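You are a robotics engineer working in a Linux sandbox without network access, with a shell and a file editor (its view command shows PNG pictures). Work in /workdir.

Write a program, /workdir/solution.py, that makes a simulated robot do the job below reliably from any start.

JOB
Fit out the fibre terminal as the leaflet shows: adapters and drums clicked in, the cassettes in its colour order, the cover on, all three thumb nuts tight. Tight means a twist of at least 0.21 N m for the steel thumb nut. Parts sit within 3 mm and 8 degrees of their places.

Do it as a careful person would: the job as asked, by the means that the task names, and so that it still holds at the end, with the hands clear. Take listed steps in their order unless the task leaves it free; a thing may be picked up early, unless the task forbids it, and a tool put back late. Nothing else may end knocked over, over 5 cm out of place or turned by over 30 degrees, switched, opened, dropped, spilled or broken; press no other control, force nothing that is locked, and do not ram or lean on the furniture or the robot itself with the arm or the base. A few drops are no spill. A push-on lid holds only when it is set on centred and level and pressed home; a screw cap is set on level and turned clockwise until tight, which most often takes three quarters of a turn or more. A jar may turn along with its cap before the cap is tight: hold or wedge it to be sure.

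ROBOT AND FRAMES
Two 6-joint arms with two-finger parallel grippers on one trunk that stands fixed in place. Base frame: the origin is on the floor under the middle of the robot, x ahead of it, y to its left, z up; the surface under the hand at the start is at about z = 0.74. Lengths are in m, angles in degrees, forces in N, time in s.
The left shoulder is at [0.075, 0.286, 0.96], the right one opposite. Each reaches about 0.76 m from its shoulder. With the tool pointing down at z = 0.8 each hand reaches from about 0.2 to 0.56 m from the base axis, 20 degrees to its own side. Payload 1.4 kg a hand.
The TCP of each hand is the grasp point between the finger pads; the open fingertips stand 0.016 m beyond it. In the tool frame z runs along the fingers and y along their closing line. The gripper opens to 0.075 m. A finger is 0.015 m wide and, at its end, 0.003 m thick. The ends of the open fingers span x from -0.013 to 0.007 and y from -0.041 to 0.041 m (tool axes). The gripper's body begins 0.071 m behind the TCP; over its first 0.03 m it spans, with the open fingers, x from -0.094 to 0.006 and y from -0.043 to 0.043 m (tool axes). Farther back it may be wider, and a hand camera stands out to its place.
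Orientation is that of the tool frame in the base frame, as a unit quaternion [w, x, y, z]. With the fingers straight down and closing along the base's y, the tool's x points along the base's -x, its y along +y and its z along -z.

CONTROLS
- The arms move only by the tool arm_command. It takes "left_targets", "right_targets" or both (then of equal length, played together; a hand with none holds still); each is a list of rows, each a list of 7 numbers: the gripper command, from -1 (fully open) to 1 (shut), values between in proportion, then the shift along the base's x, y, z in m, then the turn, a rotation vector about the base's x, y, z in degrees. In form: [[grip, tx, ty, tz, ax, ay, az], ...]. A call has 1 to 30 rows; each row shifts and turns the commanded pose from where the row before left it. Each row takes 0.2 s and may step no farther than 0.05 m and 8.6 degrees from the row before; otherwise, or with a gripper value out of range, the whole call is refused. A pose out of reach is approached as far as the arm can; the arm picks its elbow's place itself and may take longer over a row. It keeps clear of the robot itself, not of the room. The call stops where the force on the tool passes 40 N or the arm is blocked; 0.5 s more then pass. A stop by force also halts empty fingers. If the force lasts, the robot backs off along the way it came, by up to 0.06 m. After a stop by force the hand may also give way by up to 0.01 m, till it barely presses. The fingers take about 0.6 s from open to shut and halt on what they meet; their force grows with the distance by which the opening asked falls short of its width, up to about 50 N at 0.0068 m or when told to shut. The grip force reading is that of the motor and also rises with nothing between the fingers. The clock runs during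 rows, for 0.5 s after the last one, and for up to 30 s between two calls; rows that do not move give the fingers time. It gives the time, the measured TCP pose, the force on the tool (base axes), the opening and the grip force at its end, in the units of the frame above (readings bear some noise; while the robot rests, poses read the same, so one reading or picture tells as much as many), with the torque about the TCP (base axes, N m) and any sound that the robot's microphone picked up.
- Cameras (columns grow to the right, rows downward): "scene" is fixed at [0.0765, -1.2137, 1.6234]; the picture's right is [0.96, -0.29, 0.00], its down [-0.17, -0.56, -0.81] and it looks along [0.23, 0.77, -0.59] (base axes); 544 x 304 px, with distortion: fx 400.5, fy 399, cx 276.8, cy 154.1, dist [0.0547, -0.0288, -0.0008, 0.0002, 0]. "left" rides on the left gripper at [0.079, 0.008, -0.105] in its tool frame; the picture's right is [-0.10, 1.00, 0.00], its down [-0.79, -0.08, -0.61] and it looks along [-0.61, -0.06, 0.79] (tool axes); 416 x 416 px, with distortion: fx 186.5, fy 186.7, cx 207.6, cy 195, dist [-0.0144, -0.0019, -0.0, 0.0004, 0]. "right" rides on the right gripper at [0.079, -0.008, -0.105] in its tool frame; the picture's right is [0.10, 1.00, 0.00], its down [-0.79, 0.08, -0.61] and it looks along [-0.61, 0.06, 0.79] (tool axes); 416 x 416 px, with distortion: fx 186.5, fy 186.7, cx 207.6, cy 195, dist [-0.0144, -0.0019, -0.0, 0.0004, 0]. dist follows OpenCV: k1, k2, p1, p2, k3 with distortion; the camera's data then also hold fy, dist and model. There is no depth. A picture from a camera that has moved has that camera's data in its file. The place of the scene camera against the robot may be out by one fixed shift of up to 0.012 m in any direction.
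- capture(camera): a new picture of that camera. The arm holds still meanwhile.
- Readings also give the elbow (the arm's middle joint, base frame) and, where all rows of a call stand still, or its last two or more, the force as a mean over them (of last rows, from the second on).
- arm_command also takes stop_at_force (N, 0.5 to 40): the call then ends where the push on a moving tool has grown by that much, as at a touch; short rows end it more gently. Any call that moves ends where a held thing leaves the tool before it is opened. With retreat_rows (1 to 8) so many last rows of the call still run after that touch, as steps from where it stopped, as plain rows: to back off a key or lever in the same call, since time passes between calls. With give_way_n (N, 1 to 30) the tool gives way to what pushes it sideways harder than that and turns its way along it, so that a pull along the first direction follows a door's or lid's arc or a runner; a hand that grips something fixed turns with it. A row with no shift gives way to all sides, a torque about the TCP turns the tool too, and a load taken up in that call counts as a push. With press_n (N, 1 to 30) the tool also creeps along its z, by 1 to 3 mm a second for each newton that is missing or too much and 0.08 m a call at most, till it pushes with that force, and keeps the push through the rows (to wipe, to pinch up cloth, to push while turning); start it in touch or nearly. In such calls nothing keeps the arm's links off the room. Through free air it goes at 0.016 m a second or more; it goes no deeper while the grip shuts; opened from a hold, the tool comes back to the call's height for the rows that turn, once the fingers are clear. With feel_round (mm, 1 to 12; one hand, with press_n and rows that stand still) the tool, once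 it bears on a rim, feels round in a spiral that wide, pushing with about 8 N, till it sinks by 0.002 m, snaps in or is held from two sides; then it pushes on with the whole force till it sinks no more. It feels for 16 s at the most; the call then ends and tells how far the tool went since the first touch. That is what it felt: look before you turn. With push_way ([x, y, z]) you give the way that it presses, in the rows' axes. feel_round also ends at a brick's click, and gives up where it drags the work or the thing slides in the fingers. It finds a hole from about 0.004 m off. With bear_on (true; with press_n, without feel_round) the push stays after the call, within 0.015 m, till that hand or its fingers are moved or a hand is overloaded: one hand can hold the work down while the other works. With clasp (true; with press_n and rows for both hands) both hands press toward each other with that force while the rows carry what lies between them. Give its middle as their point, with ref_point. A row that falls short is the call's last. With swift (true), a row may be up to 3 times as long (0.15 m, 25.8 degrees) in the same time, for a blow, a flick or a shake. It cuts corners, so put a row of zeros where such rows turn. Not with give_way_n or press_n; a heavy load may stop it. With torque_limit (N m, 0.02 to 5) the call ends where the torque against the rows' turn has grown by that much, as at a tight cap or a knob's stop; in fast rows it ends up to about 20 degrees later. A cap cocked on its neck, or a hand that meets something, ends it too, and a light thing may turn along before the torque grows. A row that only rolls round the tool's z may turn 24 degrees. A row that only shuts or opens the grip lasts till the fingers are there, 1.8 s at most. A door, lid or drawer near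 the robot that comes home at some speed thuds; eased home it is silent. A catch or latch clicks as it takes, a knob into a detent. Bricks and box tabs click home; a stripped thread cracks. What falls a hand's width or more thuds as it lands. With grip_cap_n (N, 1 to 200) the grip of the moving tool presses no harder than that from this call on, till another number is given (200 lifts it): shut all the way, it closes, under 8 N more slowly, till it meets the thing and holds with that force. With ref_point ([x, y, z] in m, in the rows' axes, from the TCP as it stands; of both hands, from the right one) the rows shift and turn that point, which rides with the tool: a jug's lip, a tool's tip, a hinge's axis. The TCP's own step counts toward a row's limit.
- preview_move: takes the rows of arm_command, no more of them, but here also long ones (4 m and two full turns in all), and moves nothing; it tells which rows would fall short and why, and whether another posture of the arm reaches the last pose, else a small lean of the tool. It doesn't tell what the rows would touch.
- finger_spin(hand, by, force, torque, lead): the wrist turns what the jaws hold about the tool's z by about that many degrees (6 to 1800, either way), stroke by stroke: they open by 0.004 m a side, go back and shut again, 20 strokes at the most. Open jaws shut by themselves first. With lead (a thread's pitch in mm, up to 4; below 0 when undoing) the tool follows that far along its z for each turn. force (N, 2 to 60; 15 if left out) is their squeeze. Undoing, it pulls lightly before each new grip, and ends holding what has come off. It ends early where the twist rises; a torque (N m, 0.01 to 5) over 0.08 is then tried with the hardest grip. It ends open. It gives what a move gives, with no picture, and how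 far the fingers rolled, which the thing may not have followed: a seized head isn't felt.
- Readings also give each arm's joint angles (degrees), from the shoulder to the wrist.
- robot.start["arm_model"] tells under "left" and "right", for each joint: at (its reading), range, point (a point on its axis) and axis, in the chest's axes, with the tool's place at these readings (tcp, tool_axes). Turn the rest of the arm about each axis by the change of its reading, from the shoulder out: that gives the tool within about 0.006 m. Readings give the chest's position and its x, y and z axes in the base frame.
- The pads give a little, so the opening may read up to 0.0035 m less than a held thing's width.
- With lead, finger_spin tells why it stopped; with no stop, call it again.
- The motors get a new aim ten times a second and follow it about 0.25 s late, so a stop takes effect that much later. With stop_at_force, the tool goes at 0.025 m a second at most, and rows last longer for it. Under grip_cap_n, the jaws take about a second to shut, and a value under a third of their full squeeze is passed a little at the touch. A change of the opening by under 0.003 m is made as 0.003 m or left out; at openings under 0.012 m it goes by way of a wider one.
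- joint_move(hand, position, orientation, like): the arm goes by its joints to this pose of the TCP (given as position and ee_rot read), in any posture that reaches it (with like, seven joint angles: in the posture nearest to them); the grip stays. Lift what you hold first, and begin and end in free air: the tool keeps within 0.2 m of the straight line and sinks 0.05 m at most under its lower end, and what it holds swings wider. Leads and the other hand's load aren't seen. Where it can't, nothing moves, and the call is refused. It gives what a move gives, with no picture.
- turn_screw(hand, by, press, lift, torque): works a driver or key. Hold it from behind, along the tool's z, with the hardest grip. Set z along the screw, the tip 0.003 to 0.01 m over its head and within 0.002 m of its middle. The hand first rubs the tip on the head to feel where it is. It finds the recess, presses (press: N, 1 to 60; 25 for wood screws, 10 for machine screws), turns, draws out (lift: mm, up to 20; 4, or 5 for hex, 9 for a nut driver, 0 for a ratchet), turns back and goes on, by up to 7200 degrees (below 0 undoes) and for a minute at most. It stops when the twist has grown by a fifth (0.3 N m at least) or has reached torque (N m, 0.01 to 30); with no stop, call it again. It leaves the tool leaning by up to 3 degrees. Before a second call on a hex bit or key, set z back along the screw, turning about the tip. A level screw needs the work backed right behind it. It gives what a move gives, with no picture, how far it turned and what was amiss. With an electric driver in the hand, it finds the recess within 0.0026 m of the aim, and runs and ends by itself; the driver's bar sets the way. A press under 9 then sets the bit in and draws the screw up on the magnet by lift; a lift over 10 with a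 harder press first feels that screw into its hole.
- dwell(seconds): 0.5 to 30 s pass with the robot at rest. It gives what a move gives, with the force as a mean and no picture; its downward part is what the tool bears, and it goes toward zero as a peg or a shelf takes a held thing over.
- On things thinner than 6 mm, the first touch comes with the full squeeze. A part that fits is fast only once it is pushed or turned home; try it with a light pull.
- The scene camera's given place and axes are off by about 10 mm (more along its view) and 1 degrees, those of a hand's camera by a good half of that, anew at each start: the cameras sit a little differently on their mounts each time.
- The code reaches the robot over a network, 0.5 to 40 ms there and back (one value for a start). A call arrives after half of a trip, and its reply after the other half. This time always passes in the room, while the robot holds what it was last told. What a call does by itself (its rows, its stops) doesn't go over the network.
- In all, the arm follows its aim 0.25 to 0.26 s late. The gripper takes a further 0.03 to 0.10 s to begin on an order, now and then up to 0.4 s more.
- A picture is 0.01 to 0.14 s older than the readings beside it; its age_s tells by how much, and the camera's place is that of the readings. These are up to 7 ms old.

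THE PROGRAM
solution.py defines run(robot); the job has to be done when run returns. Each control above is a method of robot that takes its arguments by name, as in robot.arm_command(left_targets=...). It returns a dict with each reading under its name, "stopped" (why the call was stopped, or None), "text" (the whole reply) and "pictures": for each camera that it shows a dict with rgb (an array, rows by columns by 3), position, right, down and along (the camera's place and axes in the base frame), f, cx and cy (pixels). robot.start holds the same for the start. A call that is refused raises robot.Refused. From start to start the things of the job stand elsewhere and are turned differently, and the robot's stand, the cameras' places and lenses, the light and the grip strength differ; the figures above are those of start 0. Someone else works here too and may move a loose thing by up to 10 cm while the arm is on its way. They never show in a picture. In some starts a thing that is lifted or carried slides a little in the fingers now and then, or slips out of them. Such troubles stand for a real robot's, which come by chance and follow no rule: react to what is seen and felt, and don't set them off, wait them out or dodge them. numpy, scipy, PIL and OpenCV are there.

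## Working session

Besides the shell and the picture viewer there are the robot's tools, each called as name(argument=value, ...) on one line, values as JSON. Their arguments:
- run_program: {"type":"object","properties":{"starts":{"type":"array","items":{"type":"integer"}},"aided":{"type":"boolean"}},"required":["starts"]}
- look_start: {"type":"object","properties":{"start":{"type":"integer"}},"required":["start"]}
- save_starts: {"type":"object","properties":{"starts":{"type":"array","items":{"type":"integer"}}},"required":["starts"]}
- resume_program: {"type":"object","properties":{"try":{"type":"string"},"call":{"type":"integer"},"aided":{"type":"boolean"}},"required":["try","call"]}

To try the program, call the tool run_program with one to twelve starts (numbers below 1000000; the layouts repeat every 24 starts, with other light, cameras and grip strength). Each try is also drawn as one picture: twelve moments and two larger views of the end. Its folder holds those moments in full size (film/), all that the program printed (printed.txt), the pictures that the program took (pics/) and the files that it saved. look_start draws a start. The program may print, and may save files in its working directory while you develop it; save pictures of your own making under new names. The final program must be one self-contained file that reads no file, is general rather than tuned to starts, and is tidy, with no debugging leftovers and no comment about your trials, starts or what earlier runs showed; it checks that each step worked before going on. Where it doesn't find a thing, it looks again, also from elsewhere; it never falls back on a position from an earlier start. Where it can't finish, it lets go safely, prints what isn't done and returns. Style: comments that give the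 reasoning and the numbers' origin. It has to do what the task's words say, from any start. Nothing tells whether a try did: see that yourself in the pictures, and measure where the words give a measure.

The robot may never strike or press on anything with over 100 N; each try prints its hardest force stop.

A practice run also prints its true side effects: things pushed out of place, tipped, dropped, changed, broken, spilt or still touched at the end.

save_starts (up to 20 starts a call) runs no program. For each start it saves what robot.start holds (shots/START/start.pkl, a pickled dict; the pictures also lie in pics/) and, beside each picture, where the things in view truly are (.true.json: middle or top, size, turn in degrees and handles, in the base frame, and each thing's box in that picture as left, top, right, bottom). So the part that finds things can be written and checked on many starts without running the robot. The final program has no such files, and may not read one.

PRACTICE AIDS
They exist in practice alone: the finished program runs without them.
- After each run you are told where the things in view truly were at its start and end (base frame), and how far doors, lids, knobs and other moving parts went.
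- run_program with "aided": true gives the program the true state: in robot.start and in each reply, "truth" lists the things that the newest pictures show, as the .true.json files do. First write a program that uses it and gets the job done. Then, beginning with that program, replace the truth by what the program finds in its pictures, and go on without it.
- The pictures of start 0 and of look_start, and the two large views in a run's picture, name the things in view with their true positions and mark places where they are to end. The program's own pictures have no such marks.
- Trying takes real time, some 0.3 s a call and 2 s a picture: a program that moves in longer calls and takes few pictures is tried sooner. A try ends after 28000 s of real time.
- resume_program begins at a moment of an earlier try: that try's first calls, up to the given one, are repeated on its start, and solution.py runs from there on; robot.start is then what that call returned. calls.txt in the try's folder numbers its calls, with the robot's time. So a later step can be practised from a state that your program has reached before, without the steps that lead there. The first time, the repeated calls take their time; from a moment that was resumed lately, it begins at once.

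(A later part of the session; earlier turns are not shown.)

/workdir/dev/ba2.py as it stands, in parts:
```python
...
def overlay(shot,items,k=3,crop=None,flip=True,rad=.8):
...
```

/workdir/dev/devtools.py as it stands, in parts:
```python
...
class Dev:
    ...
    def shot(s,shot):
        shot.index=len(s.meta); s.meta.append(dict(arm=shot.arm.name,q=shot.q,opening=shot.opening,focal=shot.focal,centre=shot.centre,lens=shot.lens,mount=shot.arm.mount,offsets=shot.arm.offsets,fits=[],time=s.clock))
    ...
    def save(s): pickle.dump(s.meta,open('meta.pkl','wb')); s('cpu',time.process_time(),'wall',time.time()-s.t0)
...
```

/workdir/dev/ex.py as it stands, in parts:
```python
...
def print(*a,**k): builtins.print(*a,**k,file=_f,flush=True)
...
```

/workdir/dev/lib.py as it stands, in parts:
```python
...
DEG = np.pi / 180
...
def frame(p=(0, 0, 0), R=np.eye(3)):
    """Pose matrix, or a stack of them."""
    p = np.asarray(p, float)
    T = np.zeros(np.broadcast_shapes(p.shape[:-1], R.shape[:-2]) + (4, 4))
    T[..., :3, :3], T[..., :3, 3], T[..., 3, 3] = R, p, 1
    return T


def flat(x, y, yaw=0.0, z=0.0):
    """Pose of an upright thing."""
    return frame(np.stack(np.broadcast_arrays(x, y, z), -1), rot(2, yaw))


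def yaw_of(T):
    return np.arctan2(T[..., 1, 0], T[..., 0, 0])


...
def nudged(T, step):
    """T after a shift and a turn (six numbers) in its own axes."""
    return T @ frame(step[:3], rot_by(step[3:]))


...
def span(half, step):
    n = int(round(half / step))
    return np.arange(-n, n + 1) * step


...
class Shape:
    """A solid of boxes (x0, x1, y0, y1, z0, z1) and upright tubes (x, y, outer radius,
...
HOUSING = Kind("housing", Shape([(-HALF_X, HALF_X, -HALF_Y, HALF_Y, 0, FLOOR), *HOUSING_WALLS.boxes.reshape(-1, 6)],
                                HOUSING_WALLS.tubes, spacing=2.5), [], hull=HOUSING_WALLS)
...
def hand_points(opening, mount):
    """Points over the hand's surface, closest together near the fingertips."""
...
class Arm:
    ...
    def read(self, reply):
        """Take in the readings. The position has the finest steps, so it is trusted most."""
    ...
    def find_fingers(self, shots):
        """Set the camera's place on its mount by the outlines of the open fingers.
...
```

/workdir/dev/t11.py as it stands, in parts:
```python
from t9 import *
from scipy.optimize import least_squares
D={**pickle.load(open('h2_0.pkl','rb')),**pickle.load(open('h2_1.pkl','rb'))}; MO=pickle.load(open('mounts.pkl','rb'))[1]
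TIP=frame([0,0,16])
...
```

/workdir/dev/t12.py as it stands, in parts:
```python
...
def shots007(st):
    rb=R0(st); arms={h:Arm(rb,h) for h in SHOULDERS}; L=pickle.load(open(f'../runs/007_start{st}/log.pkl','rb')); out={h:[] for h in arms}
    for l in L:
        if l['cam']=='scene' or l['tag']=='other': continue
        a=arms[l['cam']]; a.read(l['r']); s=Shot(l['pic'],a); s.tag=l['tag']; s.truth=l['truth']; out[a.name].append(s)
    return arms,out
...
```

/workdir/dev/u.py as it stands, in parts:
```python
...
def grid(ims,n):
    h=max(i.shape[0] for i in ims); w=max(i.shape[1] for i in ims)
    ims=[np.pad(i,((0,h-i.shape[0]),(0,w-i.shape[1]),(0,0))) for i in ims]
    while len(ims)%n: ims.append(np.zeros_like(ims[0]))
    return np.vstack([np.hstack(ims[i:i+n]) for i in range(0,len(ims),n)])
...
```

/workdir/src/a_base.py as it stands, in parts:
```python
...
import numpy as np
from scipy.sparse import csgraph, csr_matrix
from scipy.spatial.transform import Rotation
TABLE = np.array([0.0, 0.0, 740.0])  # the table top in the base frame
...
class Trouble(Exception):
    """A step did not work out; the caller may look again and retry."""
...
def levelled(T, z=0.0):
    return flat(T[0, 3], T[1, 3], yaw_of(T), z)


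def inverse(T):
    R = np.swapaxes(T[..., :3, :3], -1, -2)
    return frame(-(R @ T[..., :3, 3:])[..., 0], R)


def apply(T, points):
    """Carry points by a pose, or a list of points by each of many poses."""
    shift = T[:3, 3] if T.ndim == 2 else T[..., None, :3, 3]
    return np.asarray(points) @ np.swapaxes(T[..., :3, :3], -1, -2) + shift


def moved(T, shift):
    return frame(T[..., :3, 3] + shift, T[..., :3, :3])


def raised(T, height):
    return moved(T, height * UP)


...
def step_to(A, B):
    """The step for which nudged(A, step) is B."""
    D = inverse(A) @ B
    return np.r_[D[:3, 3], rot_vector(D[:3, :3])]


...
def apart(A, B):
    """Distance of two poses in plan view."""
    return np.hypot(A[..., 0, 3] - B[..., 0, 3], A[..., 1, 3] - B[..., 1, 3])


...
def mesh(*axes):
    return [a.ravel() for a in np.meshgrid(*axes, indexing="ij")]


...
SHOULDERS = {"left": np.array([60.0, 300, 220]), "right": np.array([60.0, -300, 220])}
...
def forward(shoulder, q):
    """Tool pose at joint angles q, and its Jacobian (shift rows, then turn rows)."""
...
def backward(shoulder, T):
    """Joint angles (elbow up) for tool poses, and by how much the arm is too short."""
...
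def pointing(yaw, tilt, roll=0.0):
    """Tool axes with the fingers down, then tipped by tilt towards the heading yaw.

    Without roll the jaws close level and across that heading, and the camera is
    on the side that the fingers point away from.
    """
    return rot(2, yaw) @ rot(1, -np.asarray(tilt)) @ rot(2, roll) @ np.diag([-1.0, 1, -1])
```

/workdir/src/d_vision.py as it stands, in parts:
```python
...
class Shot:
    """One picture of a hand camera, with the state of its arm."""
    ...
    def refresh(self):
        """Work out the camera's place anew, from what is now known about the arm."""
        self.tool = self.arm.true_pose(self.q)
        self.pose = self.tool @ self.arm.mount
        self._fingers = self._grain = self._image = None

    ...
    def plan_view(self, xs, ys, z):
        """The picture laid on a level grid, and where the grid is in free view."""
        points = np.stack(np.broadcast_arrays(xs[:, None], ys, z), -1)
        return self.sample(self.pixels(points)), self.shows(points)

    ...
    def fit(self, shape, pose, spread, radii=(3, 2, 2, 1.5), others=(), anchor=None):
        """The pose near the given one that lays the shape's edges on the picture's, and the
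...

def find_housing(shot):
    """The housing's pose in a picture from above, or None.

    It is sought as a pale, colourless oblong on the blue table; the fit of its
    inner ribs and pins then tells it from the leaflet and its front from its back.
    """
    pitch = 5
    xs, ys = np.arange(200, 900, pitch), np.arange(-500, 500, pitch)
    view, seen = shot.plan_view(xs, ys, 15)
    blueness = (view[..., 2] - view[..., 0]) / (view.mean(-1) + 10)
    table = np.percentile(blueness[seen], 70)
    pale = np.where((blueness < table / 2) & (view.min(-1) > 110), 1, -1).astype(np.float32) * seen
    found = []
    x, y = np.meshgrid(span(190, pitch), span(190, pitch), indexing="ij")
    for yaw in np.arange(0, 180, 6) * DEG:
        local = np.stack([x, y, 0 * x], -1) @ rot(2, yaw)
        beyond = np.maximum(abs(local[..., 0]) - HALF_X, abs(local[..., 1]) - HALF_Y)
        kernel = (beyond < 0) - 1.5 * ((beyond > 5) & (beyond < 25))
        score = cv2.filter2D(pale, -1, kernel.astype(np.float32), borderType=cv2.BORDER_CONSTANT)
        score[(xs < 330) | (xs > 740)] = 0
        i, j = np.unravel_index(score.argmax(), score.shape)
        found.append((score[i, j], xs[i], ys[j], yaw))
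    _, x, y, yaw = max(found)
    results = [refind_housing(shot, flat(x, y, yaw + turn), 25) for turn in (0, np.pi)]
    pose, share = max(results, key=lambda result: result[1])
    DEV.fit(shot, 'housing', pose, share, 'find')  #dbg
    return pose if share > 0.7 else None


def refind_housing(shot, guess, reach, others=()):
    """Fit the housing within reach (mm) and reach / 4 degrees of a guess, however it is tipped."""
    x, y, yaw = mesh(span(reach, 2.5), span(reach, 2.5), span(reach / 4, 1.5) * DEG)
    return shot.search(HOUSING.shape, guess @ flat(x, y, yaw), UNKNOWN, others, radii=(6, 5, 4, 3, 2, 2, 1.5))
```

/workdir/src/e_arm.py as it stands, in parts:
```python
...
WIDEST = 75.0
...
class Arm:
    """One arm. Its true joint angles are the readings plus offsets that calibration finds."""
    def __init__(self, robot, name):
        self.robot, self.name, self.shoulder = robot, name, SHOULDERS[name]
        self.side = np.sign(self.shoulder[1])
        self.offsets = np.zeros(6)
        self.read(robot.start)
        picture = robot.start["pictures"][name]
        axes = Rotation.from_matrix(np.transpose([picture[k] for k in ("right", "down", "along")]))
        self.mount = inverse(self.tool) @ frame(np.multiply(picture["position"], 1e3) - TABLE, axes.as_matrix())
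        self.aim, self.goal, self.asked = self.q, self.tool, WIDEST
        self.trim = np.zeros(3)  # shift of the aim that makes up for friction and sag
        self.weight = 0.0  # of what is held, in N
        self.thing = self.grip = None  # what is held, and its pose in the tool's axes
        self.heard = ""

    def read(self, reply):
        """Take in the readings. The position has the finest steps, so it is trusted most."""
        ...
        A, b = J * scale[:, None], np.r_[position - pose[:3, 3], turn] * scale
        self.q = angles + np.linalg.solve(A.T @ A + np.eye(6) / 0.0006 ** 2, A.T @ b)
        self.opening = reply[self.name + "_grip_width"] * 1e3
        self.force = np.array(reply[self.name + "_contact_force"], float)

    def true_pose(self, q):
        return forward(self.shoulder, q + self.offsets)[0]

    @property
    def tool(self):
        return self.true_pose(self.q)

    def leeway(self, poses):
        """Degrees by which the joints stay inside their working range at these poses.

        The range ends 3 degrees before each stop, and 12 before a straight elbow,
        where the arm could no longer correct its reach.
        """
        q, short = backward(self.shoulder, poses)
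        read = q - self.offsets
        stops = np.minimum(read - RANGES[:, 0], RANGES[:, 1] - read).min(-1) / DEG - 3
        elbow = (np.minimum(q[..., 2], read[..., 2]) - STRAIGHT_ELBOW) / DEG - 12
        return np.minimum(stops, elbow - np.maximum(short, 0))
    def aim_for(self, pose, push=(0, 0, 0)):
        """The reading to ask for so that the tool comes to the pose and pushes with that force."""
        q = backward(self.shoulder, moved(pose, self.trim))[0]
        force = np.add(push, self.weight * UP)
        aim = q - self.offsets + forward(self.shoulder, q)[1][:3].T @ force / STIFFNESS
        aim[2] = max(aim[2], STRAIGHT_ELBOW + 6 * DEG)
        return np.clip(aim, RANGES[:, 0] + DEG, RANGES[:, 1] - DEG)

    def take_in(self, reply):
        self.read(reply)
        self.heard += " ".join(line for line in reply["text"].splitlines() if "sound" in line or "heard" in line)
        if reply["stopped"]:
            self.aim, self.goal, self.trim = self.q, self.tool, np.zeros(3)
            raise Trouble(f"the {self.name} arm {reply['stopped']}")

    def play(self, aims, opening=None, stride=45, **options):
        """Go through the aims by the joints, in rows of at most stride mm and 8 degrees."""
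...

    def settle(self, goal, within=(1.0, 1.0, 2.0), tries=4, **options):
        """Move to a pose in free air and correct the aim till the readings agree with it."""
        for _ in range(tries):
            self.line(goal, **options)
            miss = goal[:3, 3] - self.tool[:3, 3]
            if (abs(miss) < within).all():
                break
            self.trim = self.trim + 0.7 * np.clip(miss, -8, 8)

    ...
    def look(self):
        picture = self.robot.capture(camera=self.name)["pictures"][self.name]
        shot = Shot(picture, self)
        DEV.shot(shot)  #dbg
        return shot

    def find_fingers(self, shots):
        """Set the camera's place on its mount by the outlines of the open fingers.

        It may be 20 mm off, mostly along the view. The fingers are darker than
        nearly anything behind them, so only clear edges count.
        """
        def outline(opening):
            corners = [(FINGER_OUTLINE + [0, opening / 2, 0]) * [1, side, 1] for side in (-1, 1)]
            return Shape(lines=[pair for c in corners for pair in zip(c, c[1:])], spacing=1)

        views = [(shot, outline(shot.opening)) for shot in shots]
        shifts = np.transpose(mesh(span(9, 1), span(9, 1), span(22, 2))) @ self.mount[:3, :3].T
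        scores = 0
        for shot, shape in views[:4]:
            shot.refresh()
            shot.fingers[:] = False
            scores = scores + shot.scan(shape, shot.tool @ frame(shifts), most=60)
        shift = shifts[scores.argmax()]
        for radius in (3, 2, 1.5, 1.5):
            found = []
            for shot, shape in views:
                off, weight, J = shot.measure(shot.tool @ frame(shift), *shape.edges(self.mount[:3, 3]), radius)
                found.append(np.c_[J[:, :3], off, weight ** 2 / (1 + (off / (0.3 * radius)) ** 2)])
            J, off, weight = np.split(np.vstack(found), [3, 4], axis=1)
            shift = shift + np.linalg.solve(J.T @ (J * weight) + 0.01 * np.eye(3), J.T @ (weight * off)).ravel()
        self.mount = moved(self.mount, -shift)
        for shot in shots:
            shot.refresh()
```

View /workdir/v/a.png

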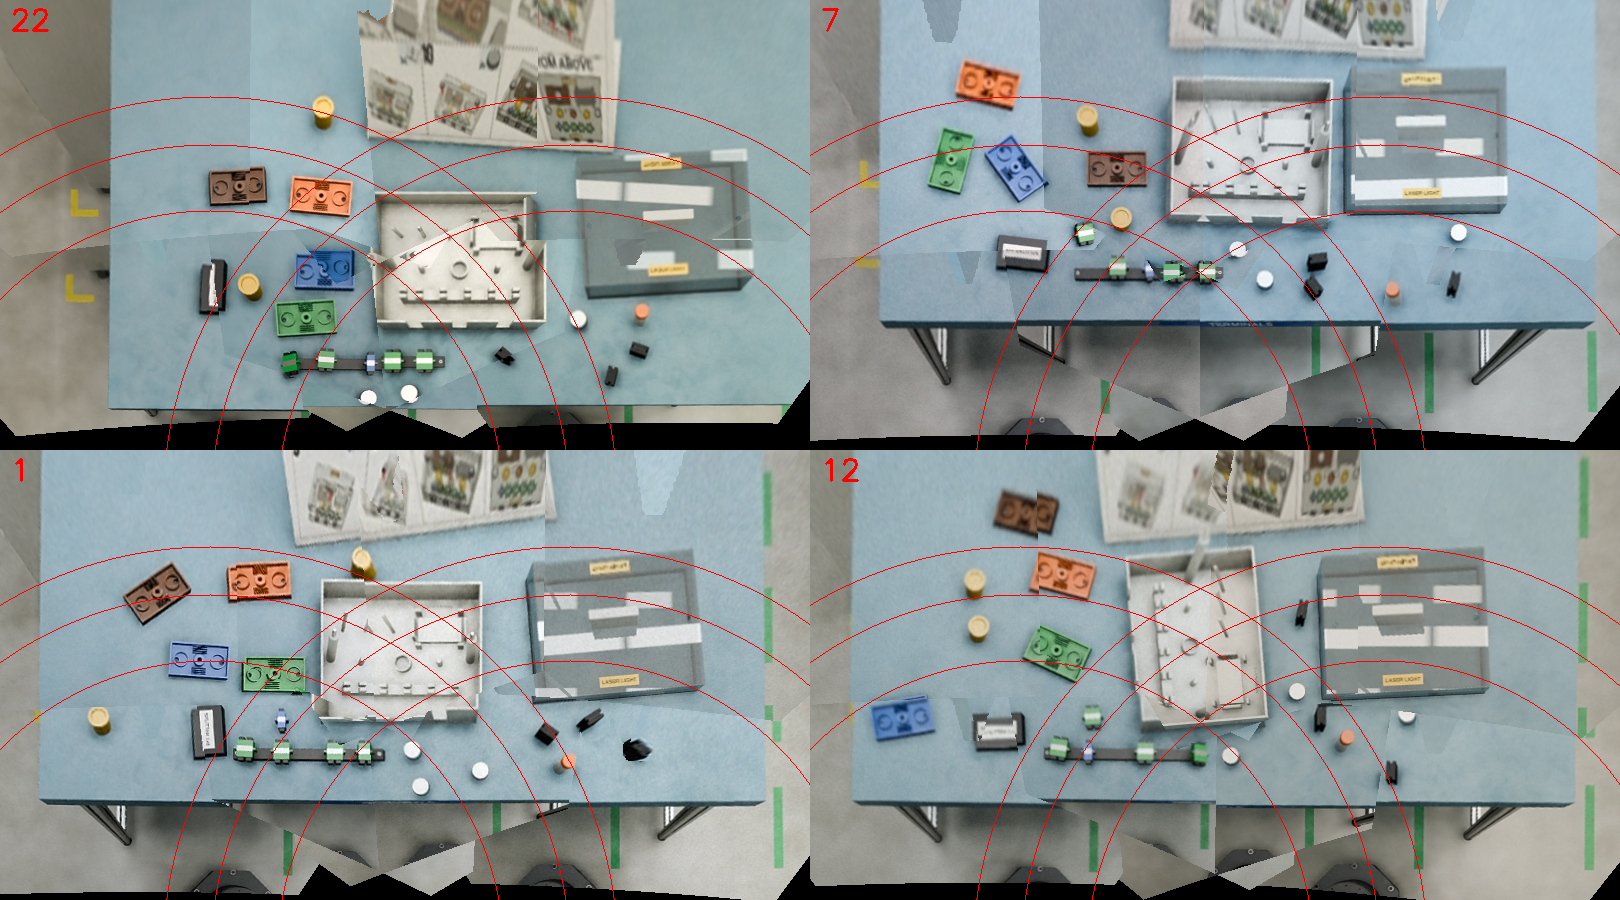

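```bash
cd /workdir && python - <<'E'
import re
s=open('src/d_vision.py').read()
a=s.index("    _, x, y, yaw = max(found)"); b=s.index("def refind_housing")
s=s[:a]+'''    _, x, y, yaw = max(found)
    # Before calibration the table may seem tipped by 6 degrees and 25 mm too high or low.
    doubts = [np.zeros(6)] + [sign * np.eye(6)[i] * size for i, size in ((2, 15), (3, 5 * DEG), (4, 5 * DEG))
                              for sign in (1, -1)]
    pose, share = max((refind_housing(shot, flat(x, y, yaw + turn), 25) for turn in (0, np.pi)), key=lambda r: r[1])
    for _ in range(2):
        if share < 0.75:
            guesses = [slid_along_view(shot, pose @ flat(0, 0, turn), doubt) for doubt in doubts for turn in (0, np.pi)]
            pose, share = max((refind_housing(shot, guess, 7.5, tries=1) for guess in guesses), key=lambda r: r[1])
    DEV.fit(shot, 'housing', pose, share, 'find')  #dbg
    return pose if share > 0.7 else None


def slid_along_view(shot, pose, step):
    """The pose after a step, put back on its line of sight."""
    eye, changed = shot.pose[:3, 3], nudged(pose, step)
    sight = pose[:3, 3] - eye
    return frame(eye + sight * (changed[2, 3] - eye[2]) / sight[2], changed[:3, :3])


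'''+s[b:]
s=s.replace("def refind_housing(shot, guess, reach, others=()):","def refind_housing(shot, guess, reach, others=(), tries=3):").replace("UNKNOWN, others, radii=(6, 5, 4, 3, 2, 2, 1.5))","UNKNOWN, others, tries, (6, 5, 4, 3, 2, 2, 1.5))")
open('src/d_vision.py','w').write(s)
E
./build; cd dev; export OMP_NUM_THREADS=1 OPENBLAS_NUM_THREADS=1; cat > t14.py <<'E'
from t12 import *
import lib
last=[0]
lib.DEV.fit=lambda shot,name,pose,share,tag='': last.__setitem__(0,share)
for st in map(int,sys.argv[1:]):
    arms,S=shots007(st)
    for h,a in arms.items():
        a.read(a.robot.start); a.find_fingers([Shot(a.robot.start['pictures'][h],a)]); r=[]; t=time.time()
        ss=[s for s in S[h] if s.tag=='housing'][::2]
        for s in ss:
            s.refresh(); p=find_housing(s); r.append('%.2f%s'%(last[0],'' if p is None else '(%d)'%(yaw_of(p)/DEG)))
        print(st,h,*r,round((time.time()-t)/len(ss),1),flush=True)
E
(python t14.py 1 2 3 7 9 12 > /tmp/a1 & python t14.py 13 14 17 18 22 23 > /tmp/a2; wait); cat /tmp/a1 /tmp/a2
```

```text
1 left 0.87(-87) 0.90(-87) 0.90(-88) 0.90(-88) 0.88(-88) 0.89(-88) 0.8
1 right 0.87(-88) 0.86(-88) 0.87(-88) 0.48 0.85(-88) 0.53 2.7
2 left 0.89(0) 0.89(0) 0.86(1) 0.89(1) 0.87(1) 0.37 1.5
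2 right 0.78(2) 0.38 0.80(2) 0.81(2) 0.37 0.81(2) 1.8
3 left 0.88(-88) 0.87(-88) 0.86(-89) 0.88(-88) 0.89(-88) 0.88(-88) 0.7
3 right 0.87(-87) 0.86(-88) 0.88(-87) 0.86(-87) 0.87(-88) 0.83(-87) 1.3
7 left 0.78(-89) 0.83(-90) 0.78(-89) 0.42 0.81(-90) 0.78(-90) 1.2
7 right 0.85(-90) 0.82(-91) 0.88(-90) 0.90(-91) 0.89(-91) 0.47 1.4
9 left 0.85(93) 0.83(93) 0.83(93) 0.83(92) 0.83(93) 0.85(93) 1.5
9 right 0.86(90) 0.49 0.86(90) 0.45 0.48 0.49 2.7
12 left 0.82(-173) 0.83(-173) 0.43 0.37 0.76(-172) 0.37 1.8
12 right 0.87(-172) 0.48 0.81(-171) 0.37 0.41 0.33 2.7
13 left 0.80(-106) 0.58 0.46 0.50 0.84(-106) 0.82(-106) 2.7
13 right 0.43 0.89(-103) 0.89(-103) 0.90(-103) 0.89(-103) 0.50 1.8
14 left 0.87(-84) 0.85(-84) 0.86(-84) 0.90(-84) 0.90(-84) 0.89(-84) 1.0
14 right 0.75(-85) 0.79(-85) 0.76(-85) 0.78(-85) 0.78(-85) 0.80(-85) 0.9
17 left 0.49 0.45 0.42 0.40 0.41 0.41 3.3
17 right 0.88(-5) 0.86(-5) 0.88(-4) 0.84(-6) 0.80(-4) 0.39 2.2
18 left 0.44 0.34 0.39 0.41 0.45 0.86(-88) 3.1
18 right 0.87(-92) 0.89(-93) 0.38 0.84(-92) 0.87(-92) 0.81(-92) 1.2
22 left 0.88(-91) 0.87(-91) 0.89(-91) 0.52 0.58 0.91(-91) 1.8
22 right 0.83(-93) 0.37 0.85(-93) 0.87(-93) 0.49 0.85(-93) 1.6
23 left 0.82(-91) 0.86(-91) 0.88(-91) 0.87(-91) 0.84(-91) 0.85(-91) 1.0
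23 right 0.85(-87) 0.43 0.84(-88) 0.83(-87) 0.84(-87) 0.87(-88) 1.5
```

```bash
cd /workdir/dev; export OMP_NUM_THREADS=1 OPENBLAS_NUM_THREADS=1; cat > t13.py <<'E'
from t12 import *
import lib
ims=[]
def f(shot,name,pose,share,tag=''):
    print(round(share,2),np.r_[pose[:3,3],yaw_of(pose)/DEG].round()); ims.append(overlay(shot,[(HOUSING.shape,pose)],1,rad=.6))
lib.DEV.fit=f
for st,h,i in ((17,'left',0),(17,'left',2),(18,'left',0),(18,'left',2),(9,'right',3),(12,'right',3),(13,'left',2),(2,'right',1)):
    arms,S=shots007(st); a=arms[h]; a.read(a.robot.start); a.find_fingers([Shot(a.robot.start['pictures'][h],a)]); s=[s for s in S[h] if s.tag=='housing'][::2][i]; s.refresh(); find_housing(s)
save('a',grid(ims,4))
E
python t13.py
```

```text
0.49 [ 552. -136.  -10.   86.]
0.42 [ 553. -133.   12.  -93.]
0.44 [ 453. -105.   -7.    2.]
0.39 [ 491. -119.  -27.    2.]
0.45 [599. -29.  12.   1.]
0.37 [544.  44.  -2.  95.]
0.46 [ 686. -325.   -6.  -11.]
0.38 [547.  42. -16.  93.]
```

View /workdir/v/a.png

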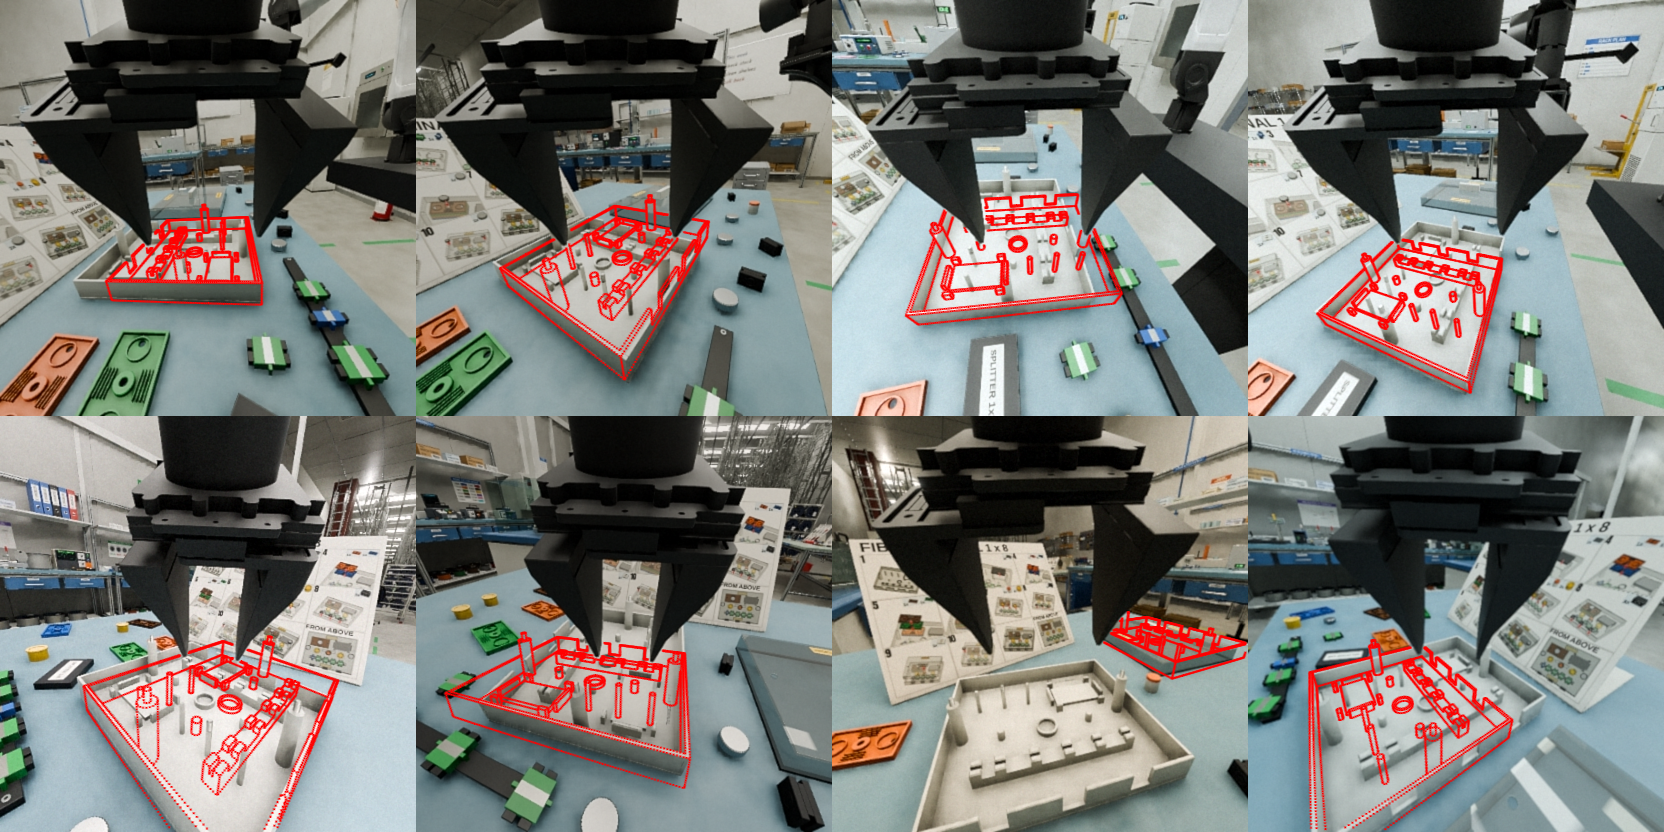

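```bash
cd /workdir && python - <<'E'
s=open('src/d_vision.py').read()
a=s.index("def find_housing"); b=s.index("def slid_along_view")
s=s[:a]+'''def find_housing(shot):
    """The housing's pose in a picture from above, or None.

    It is sought as a pale, colourless oblong on the blue table; the fit of its
    inner ribs and pins then tells it from the leaflet and shows how it is turned.
    """
    pitch = 6
    xs, ys = np.arange(200, 900, pitch), np.arange(-500, 500, pitch)
    view, seen = shot.plan_view(xs, ys, 15)
    blueness = (view[..., 2] - view[..., 0]) / (view.mean(-1) + 10)
    table = np.percentile(blueness[seen], 75)
    pale = np.where((blueness < table / 3) & (view.min(-1) > 90), 1, -1).astype(np.float32) * seen
    range_ = np.hypot(xs[:, None] - shot.pose[0, 3], ys - shot.pose[1, 3])
    found = []
    x, y = np.meshgrid(span(190, pitch), span(190, pitch), indexing="ij")
    for yaw in np.arange(0, 180, 6) * DEG:
        local = np.stack([x, y, 0 * x], -1) @ rot(2, yaw)
        beyond = np.maximum(abs(local[..., 0]) - HALF_X, abs(local[..., 1]) - HALF_Y)
        kernel = (beyond < 0) - 1.5 * ((beyond > 5) & (beyond < 25))
        score = cv2.filter2D(pale, -1, kernel.astype(np.float32), borderType=cv2.BORDER_CONSTANT)
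        score[(range_ > 1.3 * shot.pose[2, 3]) | (xs[:, None] > 740)] = 0
        i, j = np.unravel_index(score.argmax(), score.shape)
        found.append((score[i, j], xs[i], ys[j], yaw))
    _, x, y, yaw = max(found)
    results = [refind_housing(shot, flat(x, y, yaw + quarter * 90 * DEG), 25, tries=2) for quarter in range(4)]
    # Before calibration the table may seem tipped by 6 degrees and 25 mm too high or low.
    doubts = [sign * size * np.eye(6)[i] for i, size in ((2, 15), (3, 5 * DEG), (4, 5 * DEG)) for sign in (1, -1)]
    for doubt, (pose, _) in itertools.product(doubts, list(results)):
        if max(share for _, share in results) < 0.75:
            results.append(refind_housing(shot, slid_along_view(shot, pose, doubt), 10, tries=1))
    pose, share = max(results, key=lambda result: result[1])
    DEV.fit(shot, 'housing', pose, share, 'find')  #dbg
    return pose if share > 0.7 else None


'''+s[b:]
open('src/d_vision.py','w').write(s)
E
./build; cd dev; export OMP_NUM_THREADS=1 OPENBLAS_NUM_THREADS=1;(python t14.py 1 2 3 7 9 12 > /tmp/a1 & python t14.py 13 14 17 18 22 23 > /tmp/a2; wait); cat /tmp/a1 /tmp/a2
```

```text
1 left 0.87(-87) 0.90(-87) 0.89(-88) 0.90(-88) 0.88(-88) 0.48 1.4
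1 right 0.59 0.86(-88) 0.87(-88) 0.89(-88) 0.44 0.84(-89) 2.1
2 left 0.89(0) 0.89(0) 0.37 0.89(1) 0.87(1) 0.85(2) 1.5
2 right 0.39 0.81(2) 0.80(2) 0.81(2) 0.81(2) 0.81(2) 1.8
3 left 0.88(-88) 0.87(-88) 0.35 0.88(-88) 0.89(-88) 0.88(-88) 1.4
3 right 0.87(-87) 0.86(-88) 0.88(-87) 0.87(-87) 0.86(-88) 0.83(-87) 1.4
7 left 0.78(-89) 0.38 0.38 0.42 0.43 0.37 2.9
7 right 0.86(-90) 0.82(-91) 0.87(-90) 0.90(-91) 0.89(-91) 0.87(-91) 1.1
9 left 0.86(93) 0.82(93) 0.81(93) 0.82(92) 0.83(93) 0.85(93) 1.5
9 right 0.86(90) 0.49 0.86(90) 0.89(91) 0.90(90) 0.44 2.1
12 left 0.81(-173) 0.82(-173) 0.80(-173) 0.80(-173) 0.76(-172) 0.80(-173) 1.4
12 right 0.55 0.87(-172) 0.45 0.86(-172) 0.69 0.88(-172) 2.3
13 left 0.80(-106) 0.85(-106) 0.86(-106) 0.45 0.84(-106) 0.82(-106) 1.6
13 right 0.87(-103) 0.89(-103) 0.89(-103) 0.90(-103) 0.89(-103) 0.88(-103) 1.1
14 left 0.87(-84) 0.85(-84) 0.75(-84) 0.90(-84) 0.90(-84) 0.90(-84) 1.4
14 right 0.75(-85) 0.79(-85) 0.76(-85) 0.78(-85) 0.77(-85) 0.80(-85) 1.2
17 left 0.53 0.82(-3) 0.86(-3) 0.88(-2) 0.82(-2) 0.84(-3) 1.4
17 right 0.88(-5) 0.86(-5) 0.88(-4) 0.84(-6) 0.65 0.89(-4) 1.9
18 left 0.86(-87) 0.42 0.81(-87) 0.88(-87) 0.84(-87) 0.86(-88) 1.6
18 right 0.87(-92) 0.89(-93) 0.89(-92) 0.83(-92) 0.87(-92) 0.81(-92) 1.2
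22 left 0.88(-91) 0.87(-91) 0.88(-91) 0.89(-91) 0.88(-90) 0.91(-91) 1.3
22 right 0.83(-93) 0.50 0.85(-93) 0.87(-93) 0.82(-93) 0.85(-93) 1.6
23 left 0.81(-91) 0.86(-91) 0.88(-91) 0.87(-91) 0.39 0.39 2.2
23 right 0.85(-87) 0.83(-87) 0.84(-88) 0.83(-87) 0.83(-87) 0.87(-88) 1.5
```

```bash
cd /workdir && cat > src/f_bench.py <<'E'


# --------------------------------------------------------------- the bench

CROSSING = 125  # height of the TCP between places: the handle of the fitted cover is 90 high
TRUNK = Shape([(-60, 135, -380, 380, 0, 165)], spacing=200)  # the beam that carries the arms


class Thing:
    """A part, at a pose on the bench or on its seat in the housing."""

    def __init__(self, kind, pose):
        self.kind, self.pose, self.seat = kind, pose, None
        self.held = False


class Bench:
    """What is known of the work place, and safe ways for the arms through it."""

    def __init__(self, robot):
        self.arms = [Arm(robot, name) for name in SHOULDERS]
        self.housing = Thing(HOUSING, flat(540, 0))  # only where to look first
        self.things = []
        self.fixtures = [(TRUNK, np.eye(4))]
        self.parked = set()

    def set_housing(self, pose):
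        self.housing.pose = pose
        for thing in self.things:
            if thing.seat:
                thing.pose = pose @ thing.seat.pose

    def obstacles(self, *but):
        things = [t for t in [self.housing] + self.things if t not in but and not t.held]
        return [(t.kind.hull, t.pose) for t in things] + self.fixtures

    def screens(self, *but):
        """Things that may hide others from a camera."""
        return [(t.kind.shape, t.pose) for t in self.things if t not in but and t.kind is not COVER]

    def clearance(self, arm, poses, opening, obstacles):
        """The least room round the hand at each pose, beyond a margin (mm).

        The margin is 1.5 mm at the fingertips and grows by 0.04 of the distance
        from them, for a tool that leans two degrees more than it should.
        """
        points = hand_points(opening, arm.mount)
        margin = 1.5 + 0.04 * np.linalg.norm(points - TIP[:3, 3], axis=1)
        world = apply(poses, points)
        room = np.where(points[:, 2] < 5, world[..., 2], np.inf)
        for shape, pose in obstacles:
            if len(poses) and apart(poses, pose).min() < shape.radius + 200:
                local = apply(inverse(pose), world)
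                near = ((local > shape.low - 15) & (local < shape.high + 15)).all(-1)
                room[near] = np.minimum(room[near], shape.distance(local[near]))
        return np.minimum((room - margin).min(1), 8)

    def travel(self, arm, goal, opening=None):
        """Go straight up, across by the joints, and straight down to the goal."""
        for other in self.arms:
            if other is not arm:
                self.park(other)
        self.parked.discard(arm)
        arm.cross(goal, CROSSING + arm.overhang(), opening)

    def park(self, arm):
        if arm not in self.parked:
            arm.cross(frame([270, 420 * arm.side, 230], pointing(25 * DEG * arm.side, 0)), CROSSING + arm.overhang())
            self.parked.add(arm)

    def vantages(self, arm, target, distances, below=16, lowest=CROSSING):
        """Poses that show the target from these distances, so many degrees from the tool's z,
        in the half of the picture that the fingers leave free; also their tilts and rolls."""
        heading = np.arctan2(*(target - arm.shoulder)[1::-1])
        yaw, tilt, roll, distance = mesh(heading + span(30, 30) * DEG, np.arange(0, 41, 8) * DEG,
                                         span(90, 30) * DEG, distances)
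        R = pointing(yaw, tilt, roll)
        sight = arm.mount[:3, 3] + np.outer(distance, [-np.sin(below * DEG), 0, np.cos(below * DEG)])
        poses = frame(target - np.einsum("nij,nj->ni", R, sight), R)
        good = (arm.leeway(poses) > 0) & (poses[:, 2, 3] > lowest) & (poses[:, 1, 3] * arm.side > -170)
        good[good] = self.clearance(arm, raised(poses[good], -25), WIDEST, self.obstacles()) > 5
        return poses[good], tilt[good], roll[good]

    def look_at(self, arm, target, distance, turn=0.0):
        """A picture of the target from as steeply above as may be, with a roll near turn."""
        poses, tilt, roll = self.vantages(arm, np.asarray(target, float), np.multiply(distance, [1, 1.2, 1.5]))
        if not len(poses):
            raise Trouble(f"the {arm.name} camera cannot get a view")
        far = np.linalg.norm(poses[:, :3, 3] - target, axis=1)
        self.travel(arm, poses[np.argmin(tilt / DEG + 0.25 * abs(roll - turn) / DEG + 0.15 * far)], WIDEST)
        return arm.look()

    def sight_housing(self, shot, reach=10):
        """The housing as this picture shows it near where it is expected, or None."""
        pose, share = refind_housing(shot, self.housing.pose, reach, self.screens())
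        DEV.fit(shot, 'housing', pose, share)  #dbg
        return pose if share > 0.65 else None

    def seek_housing(self, arm):
        """Look for the housing from one place after another; the picture and its pose in it."""
        for dx, dy, turn in ((0, 0, 0), (0, 0, -60), (-70, 50, 30), (70, -50, -30), (-70, -70, 0), (70, 70, 60)):
            shot = self.look_at(arm, self.housing.pose[:3, 3] + [dx, dy, 0], 360, turn * DEG * arm.side)
            pose = self.sight_housing(shot, 25)
            pose = find_housing(shot) if pose is None else pose
            if pose is not None:
                self.set_housing(levelled(pose))
                return shot, pose
        raise Trouble("the housing is not to be seen")

    def calibrate(self):
        """Find each arm's joint offsets from views of the housing in very different postures."""
        sightings = []
        for arm in self.arms:
            arm.find_fingers([Shot(arm.robot.start["pictures"][arm.name], arm)])
        for arm in self.arms:
            shot, pose = self.seek_housing(arm)
            own = [(shot, inverse(shot.pose) @ pose)]
            poses = self.vantages(arm, self.housing.pose[:3, 3], (270, 350))[0]
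            angles = backward(arm.shoulder, poses)[0] * [3, 2, 2, 1.5, 1.5, 0.5]  # by their usual ranges
            chosen = [np.linalg.norm(angles - angles.mean(0), axis=1).argmax()]
            while len(chosen) < 7:
                chosen.append(np.linalg.norm(angles[:, None] - angles[chosen], axis=2).min(1).argmax())
            for i in sorted(chosen, key=lambda i: angles[i, 5] * arm.side):
                self.fit_arms(sightings + own)
                self.travel(arm, poses[i])
                shot = arm.look()
                pose = self.sight_housing(shot, 25)
                pose = find_housing(shot) if pose is None else pose
                if pose is not None:
                    own.append((shot, inverse(shot.pose) @ pose))
            arm.find_fingers([shot for shot, _ in own])
            sightings += own
        self.fit_arms(sightings)

    def fit_arms(self, sightings):
        """Joint offsets, camera leans and the housing's place that best explain the sightings.

        A sighting is good to about 1 mm and 0.25 degrees; offsets are expected
        within 3 degrees, and a camera's lean about the fingertips within 0.4.
        """
        def unpack(x):
            for arm, part in zip(self.arms, x[3:].reshape(2, 9)):
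                arm.offsets, arm.lean = part[:6], part[6:]
            return flat(*x[:3])

        def misses(x):
            housing = unpack(x)
            steps = [step_to(housing, shot.arm.true_pose(shot.q) @ shot.arm.mount @ seen) for shot, seen in sightings]
            steps = np.array(steps) / np.repeat([1, 0.25 * DEG], 3)
            steps /= (1 + (steps ** 2).mean(1, keepdims=True) / 9) ** 0.25
            return np.r_[steps.ravel(), x[3:] / np.tile(np.repeat([3, 0.4], [6, 3]) * DEG, 2)]

        x = np.concatenate([self.housing.pose[:2, 3], [yaw_of(self.housing.pose)]]
                           + [np.r_[arm.offsets, arm.lean] for arm in self.arms])
        result = least_squares(misses, x, x_scale=np.r_[100, 100, np.ones(19)], method="lm", xtol=1e-4, ftol=1e-3)
        self.set_housing(unpack(result.x))
        DEV('fit_arms', len(sightings), result.x[:2], result.x[2:] / DEG, 'rms', np.sqrt((result.fun[:-18].reshape(-1, 6) ** 2).mean(0)))  #dbg
E
python - <<'E'
s=open('/workdir/src/a_base.py').read()
s=s.replace("from scipy.sparse import","from scipy.optimize import least_squares\nfrom scipy.sparse import")
open('/workdir/src/a_base.py','w').write(s)
s=open('/workdir/src/e_arm.py').read()
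s=s.replace("""        self.mount = inverse(self.tool) @ frame(""","""        self.lean = np.zeros(3)
        self.bracket = inverse(self.tool) @ frame(""")
s=s.replace("""    @property
    def tool(self):""","""    @property
    def mount(self):
        \"\"\"The camera's pose in the tool's axes; a lean about the fingertips keeps them where they are seen.\"\"\"
        return nudged(TIP, np.r_[0, 0, 0, self.lean]) @ inverse(TIP) @ self.bracket

    @property
    def tool(self):""")
s=s.replace("self.mount = moved(self.mount, -shift)","self.bracket = moved(self.bracket, -shift)")
s=s.replace("""        self.heard = ""
""","""        self.heard = ""
        self.in_step = True  # whether the robot's commanded pose is known to be self.aim
""")
s=s.replace("""            self.aim, self.goal, self.trim = self.q, self.tool, np.zeros(3)
""","""            self.aim, self.goal, self.trim, self.in_step = self.q, self.tool, np.zeros(3), False
""")
s=s.replace('''    def settle(self''','''    def cross(self, goal, height, opening=None):
        """Go straight up to the height, across by the joints, and straight down to the goal."""
        def column(pose):
            rise = max(height - pose[2, 3], 0)
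            return [raised(pose, z) for z in np.linspace(0, rise, int(np.ceil(rise / 35)) + 1)]

        up, down = column(self.goal), column(goal)[::-1]
        if not self.in_step:
            self.play([self.aim_for(pose) for pose in up])
            self.fall_in()
            up = up[-1:]
        a, b = (backward(self.shoulder, pose)[0] for pose in (up[-1], down[0]))
        count = int(max(apart(up[-1], down[0]) / 80, abs(b - a).max() / (30 * DEG))) + 1
        across = [forward(self.shoulder, q)[0] for q in np.linspace(a, b, count + 1)[1:-1]]
        self.goal, self.trim = goal, np.zeros(3)
        self.play([self.aim_for(pose) for pose in up[1:] + [column(p)[-1] for p in across] + down], opening)

    def fall_in(self):
        """A stop leaves the commanded pose unknown; a joint move to the present aim sets it anew."""
        pose = forward(self.shoulder, self.aim)[0]
        x, y, z, w = Rotation.from_matrix(pose[:3, :3]).as_quat()
        position = ((pose[:3, 3] + TABLE) / 1e3).tolist()
        self.take_in(self.robot.joint_move(hand=self.name, position=position, orientation=[w, x, y, z]))
        self.in_step = True

    def overhang(self):
        """How much farther than the fingers the held part may reach down."""
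        return 0 if self.thing is None else max(10, self.thing.kind.tip + 0.1 * self.thing.kind.shape.radius)

    def settle(self''')
open('/workdir/src/e_arm.py','w').write(s)
E
./build; grep -n "sound\|heard" runs/*/calls.txt | head -3; head -5 runs/006_start0/calls.txt | cut -c1-300
```

```text
1 1.8 s arm_command
2 2.9 s arm_command
3 5.0 s arm_command
4 5.1 s capture
5 6.4 s arm_command
```

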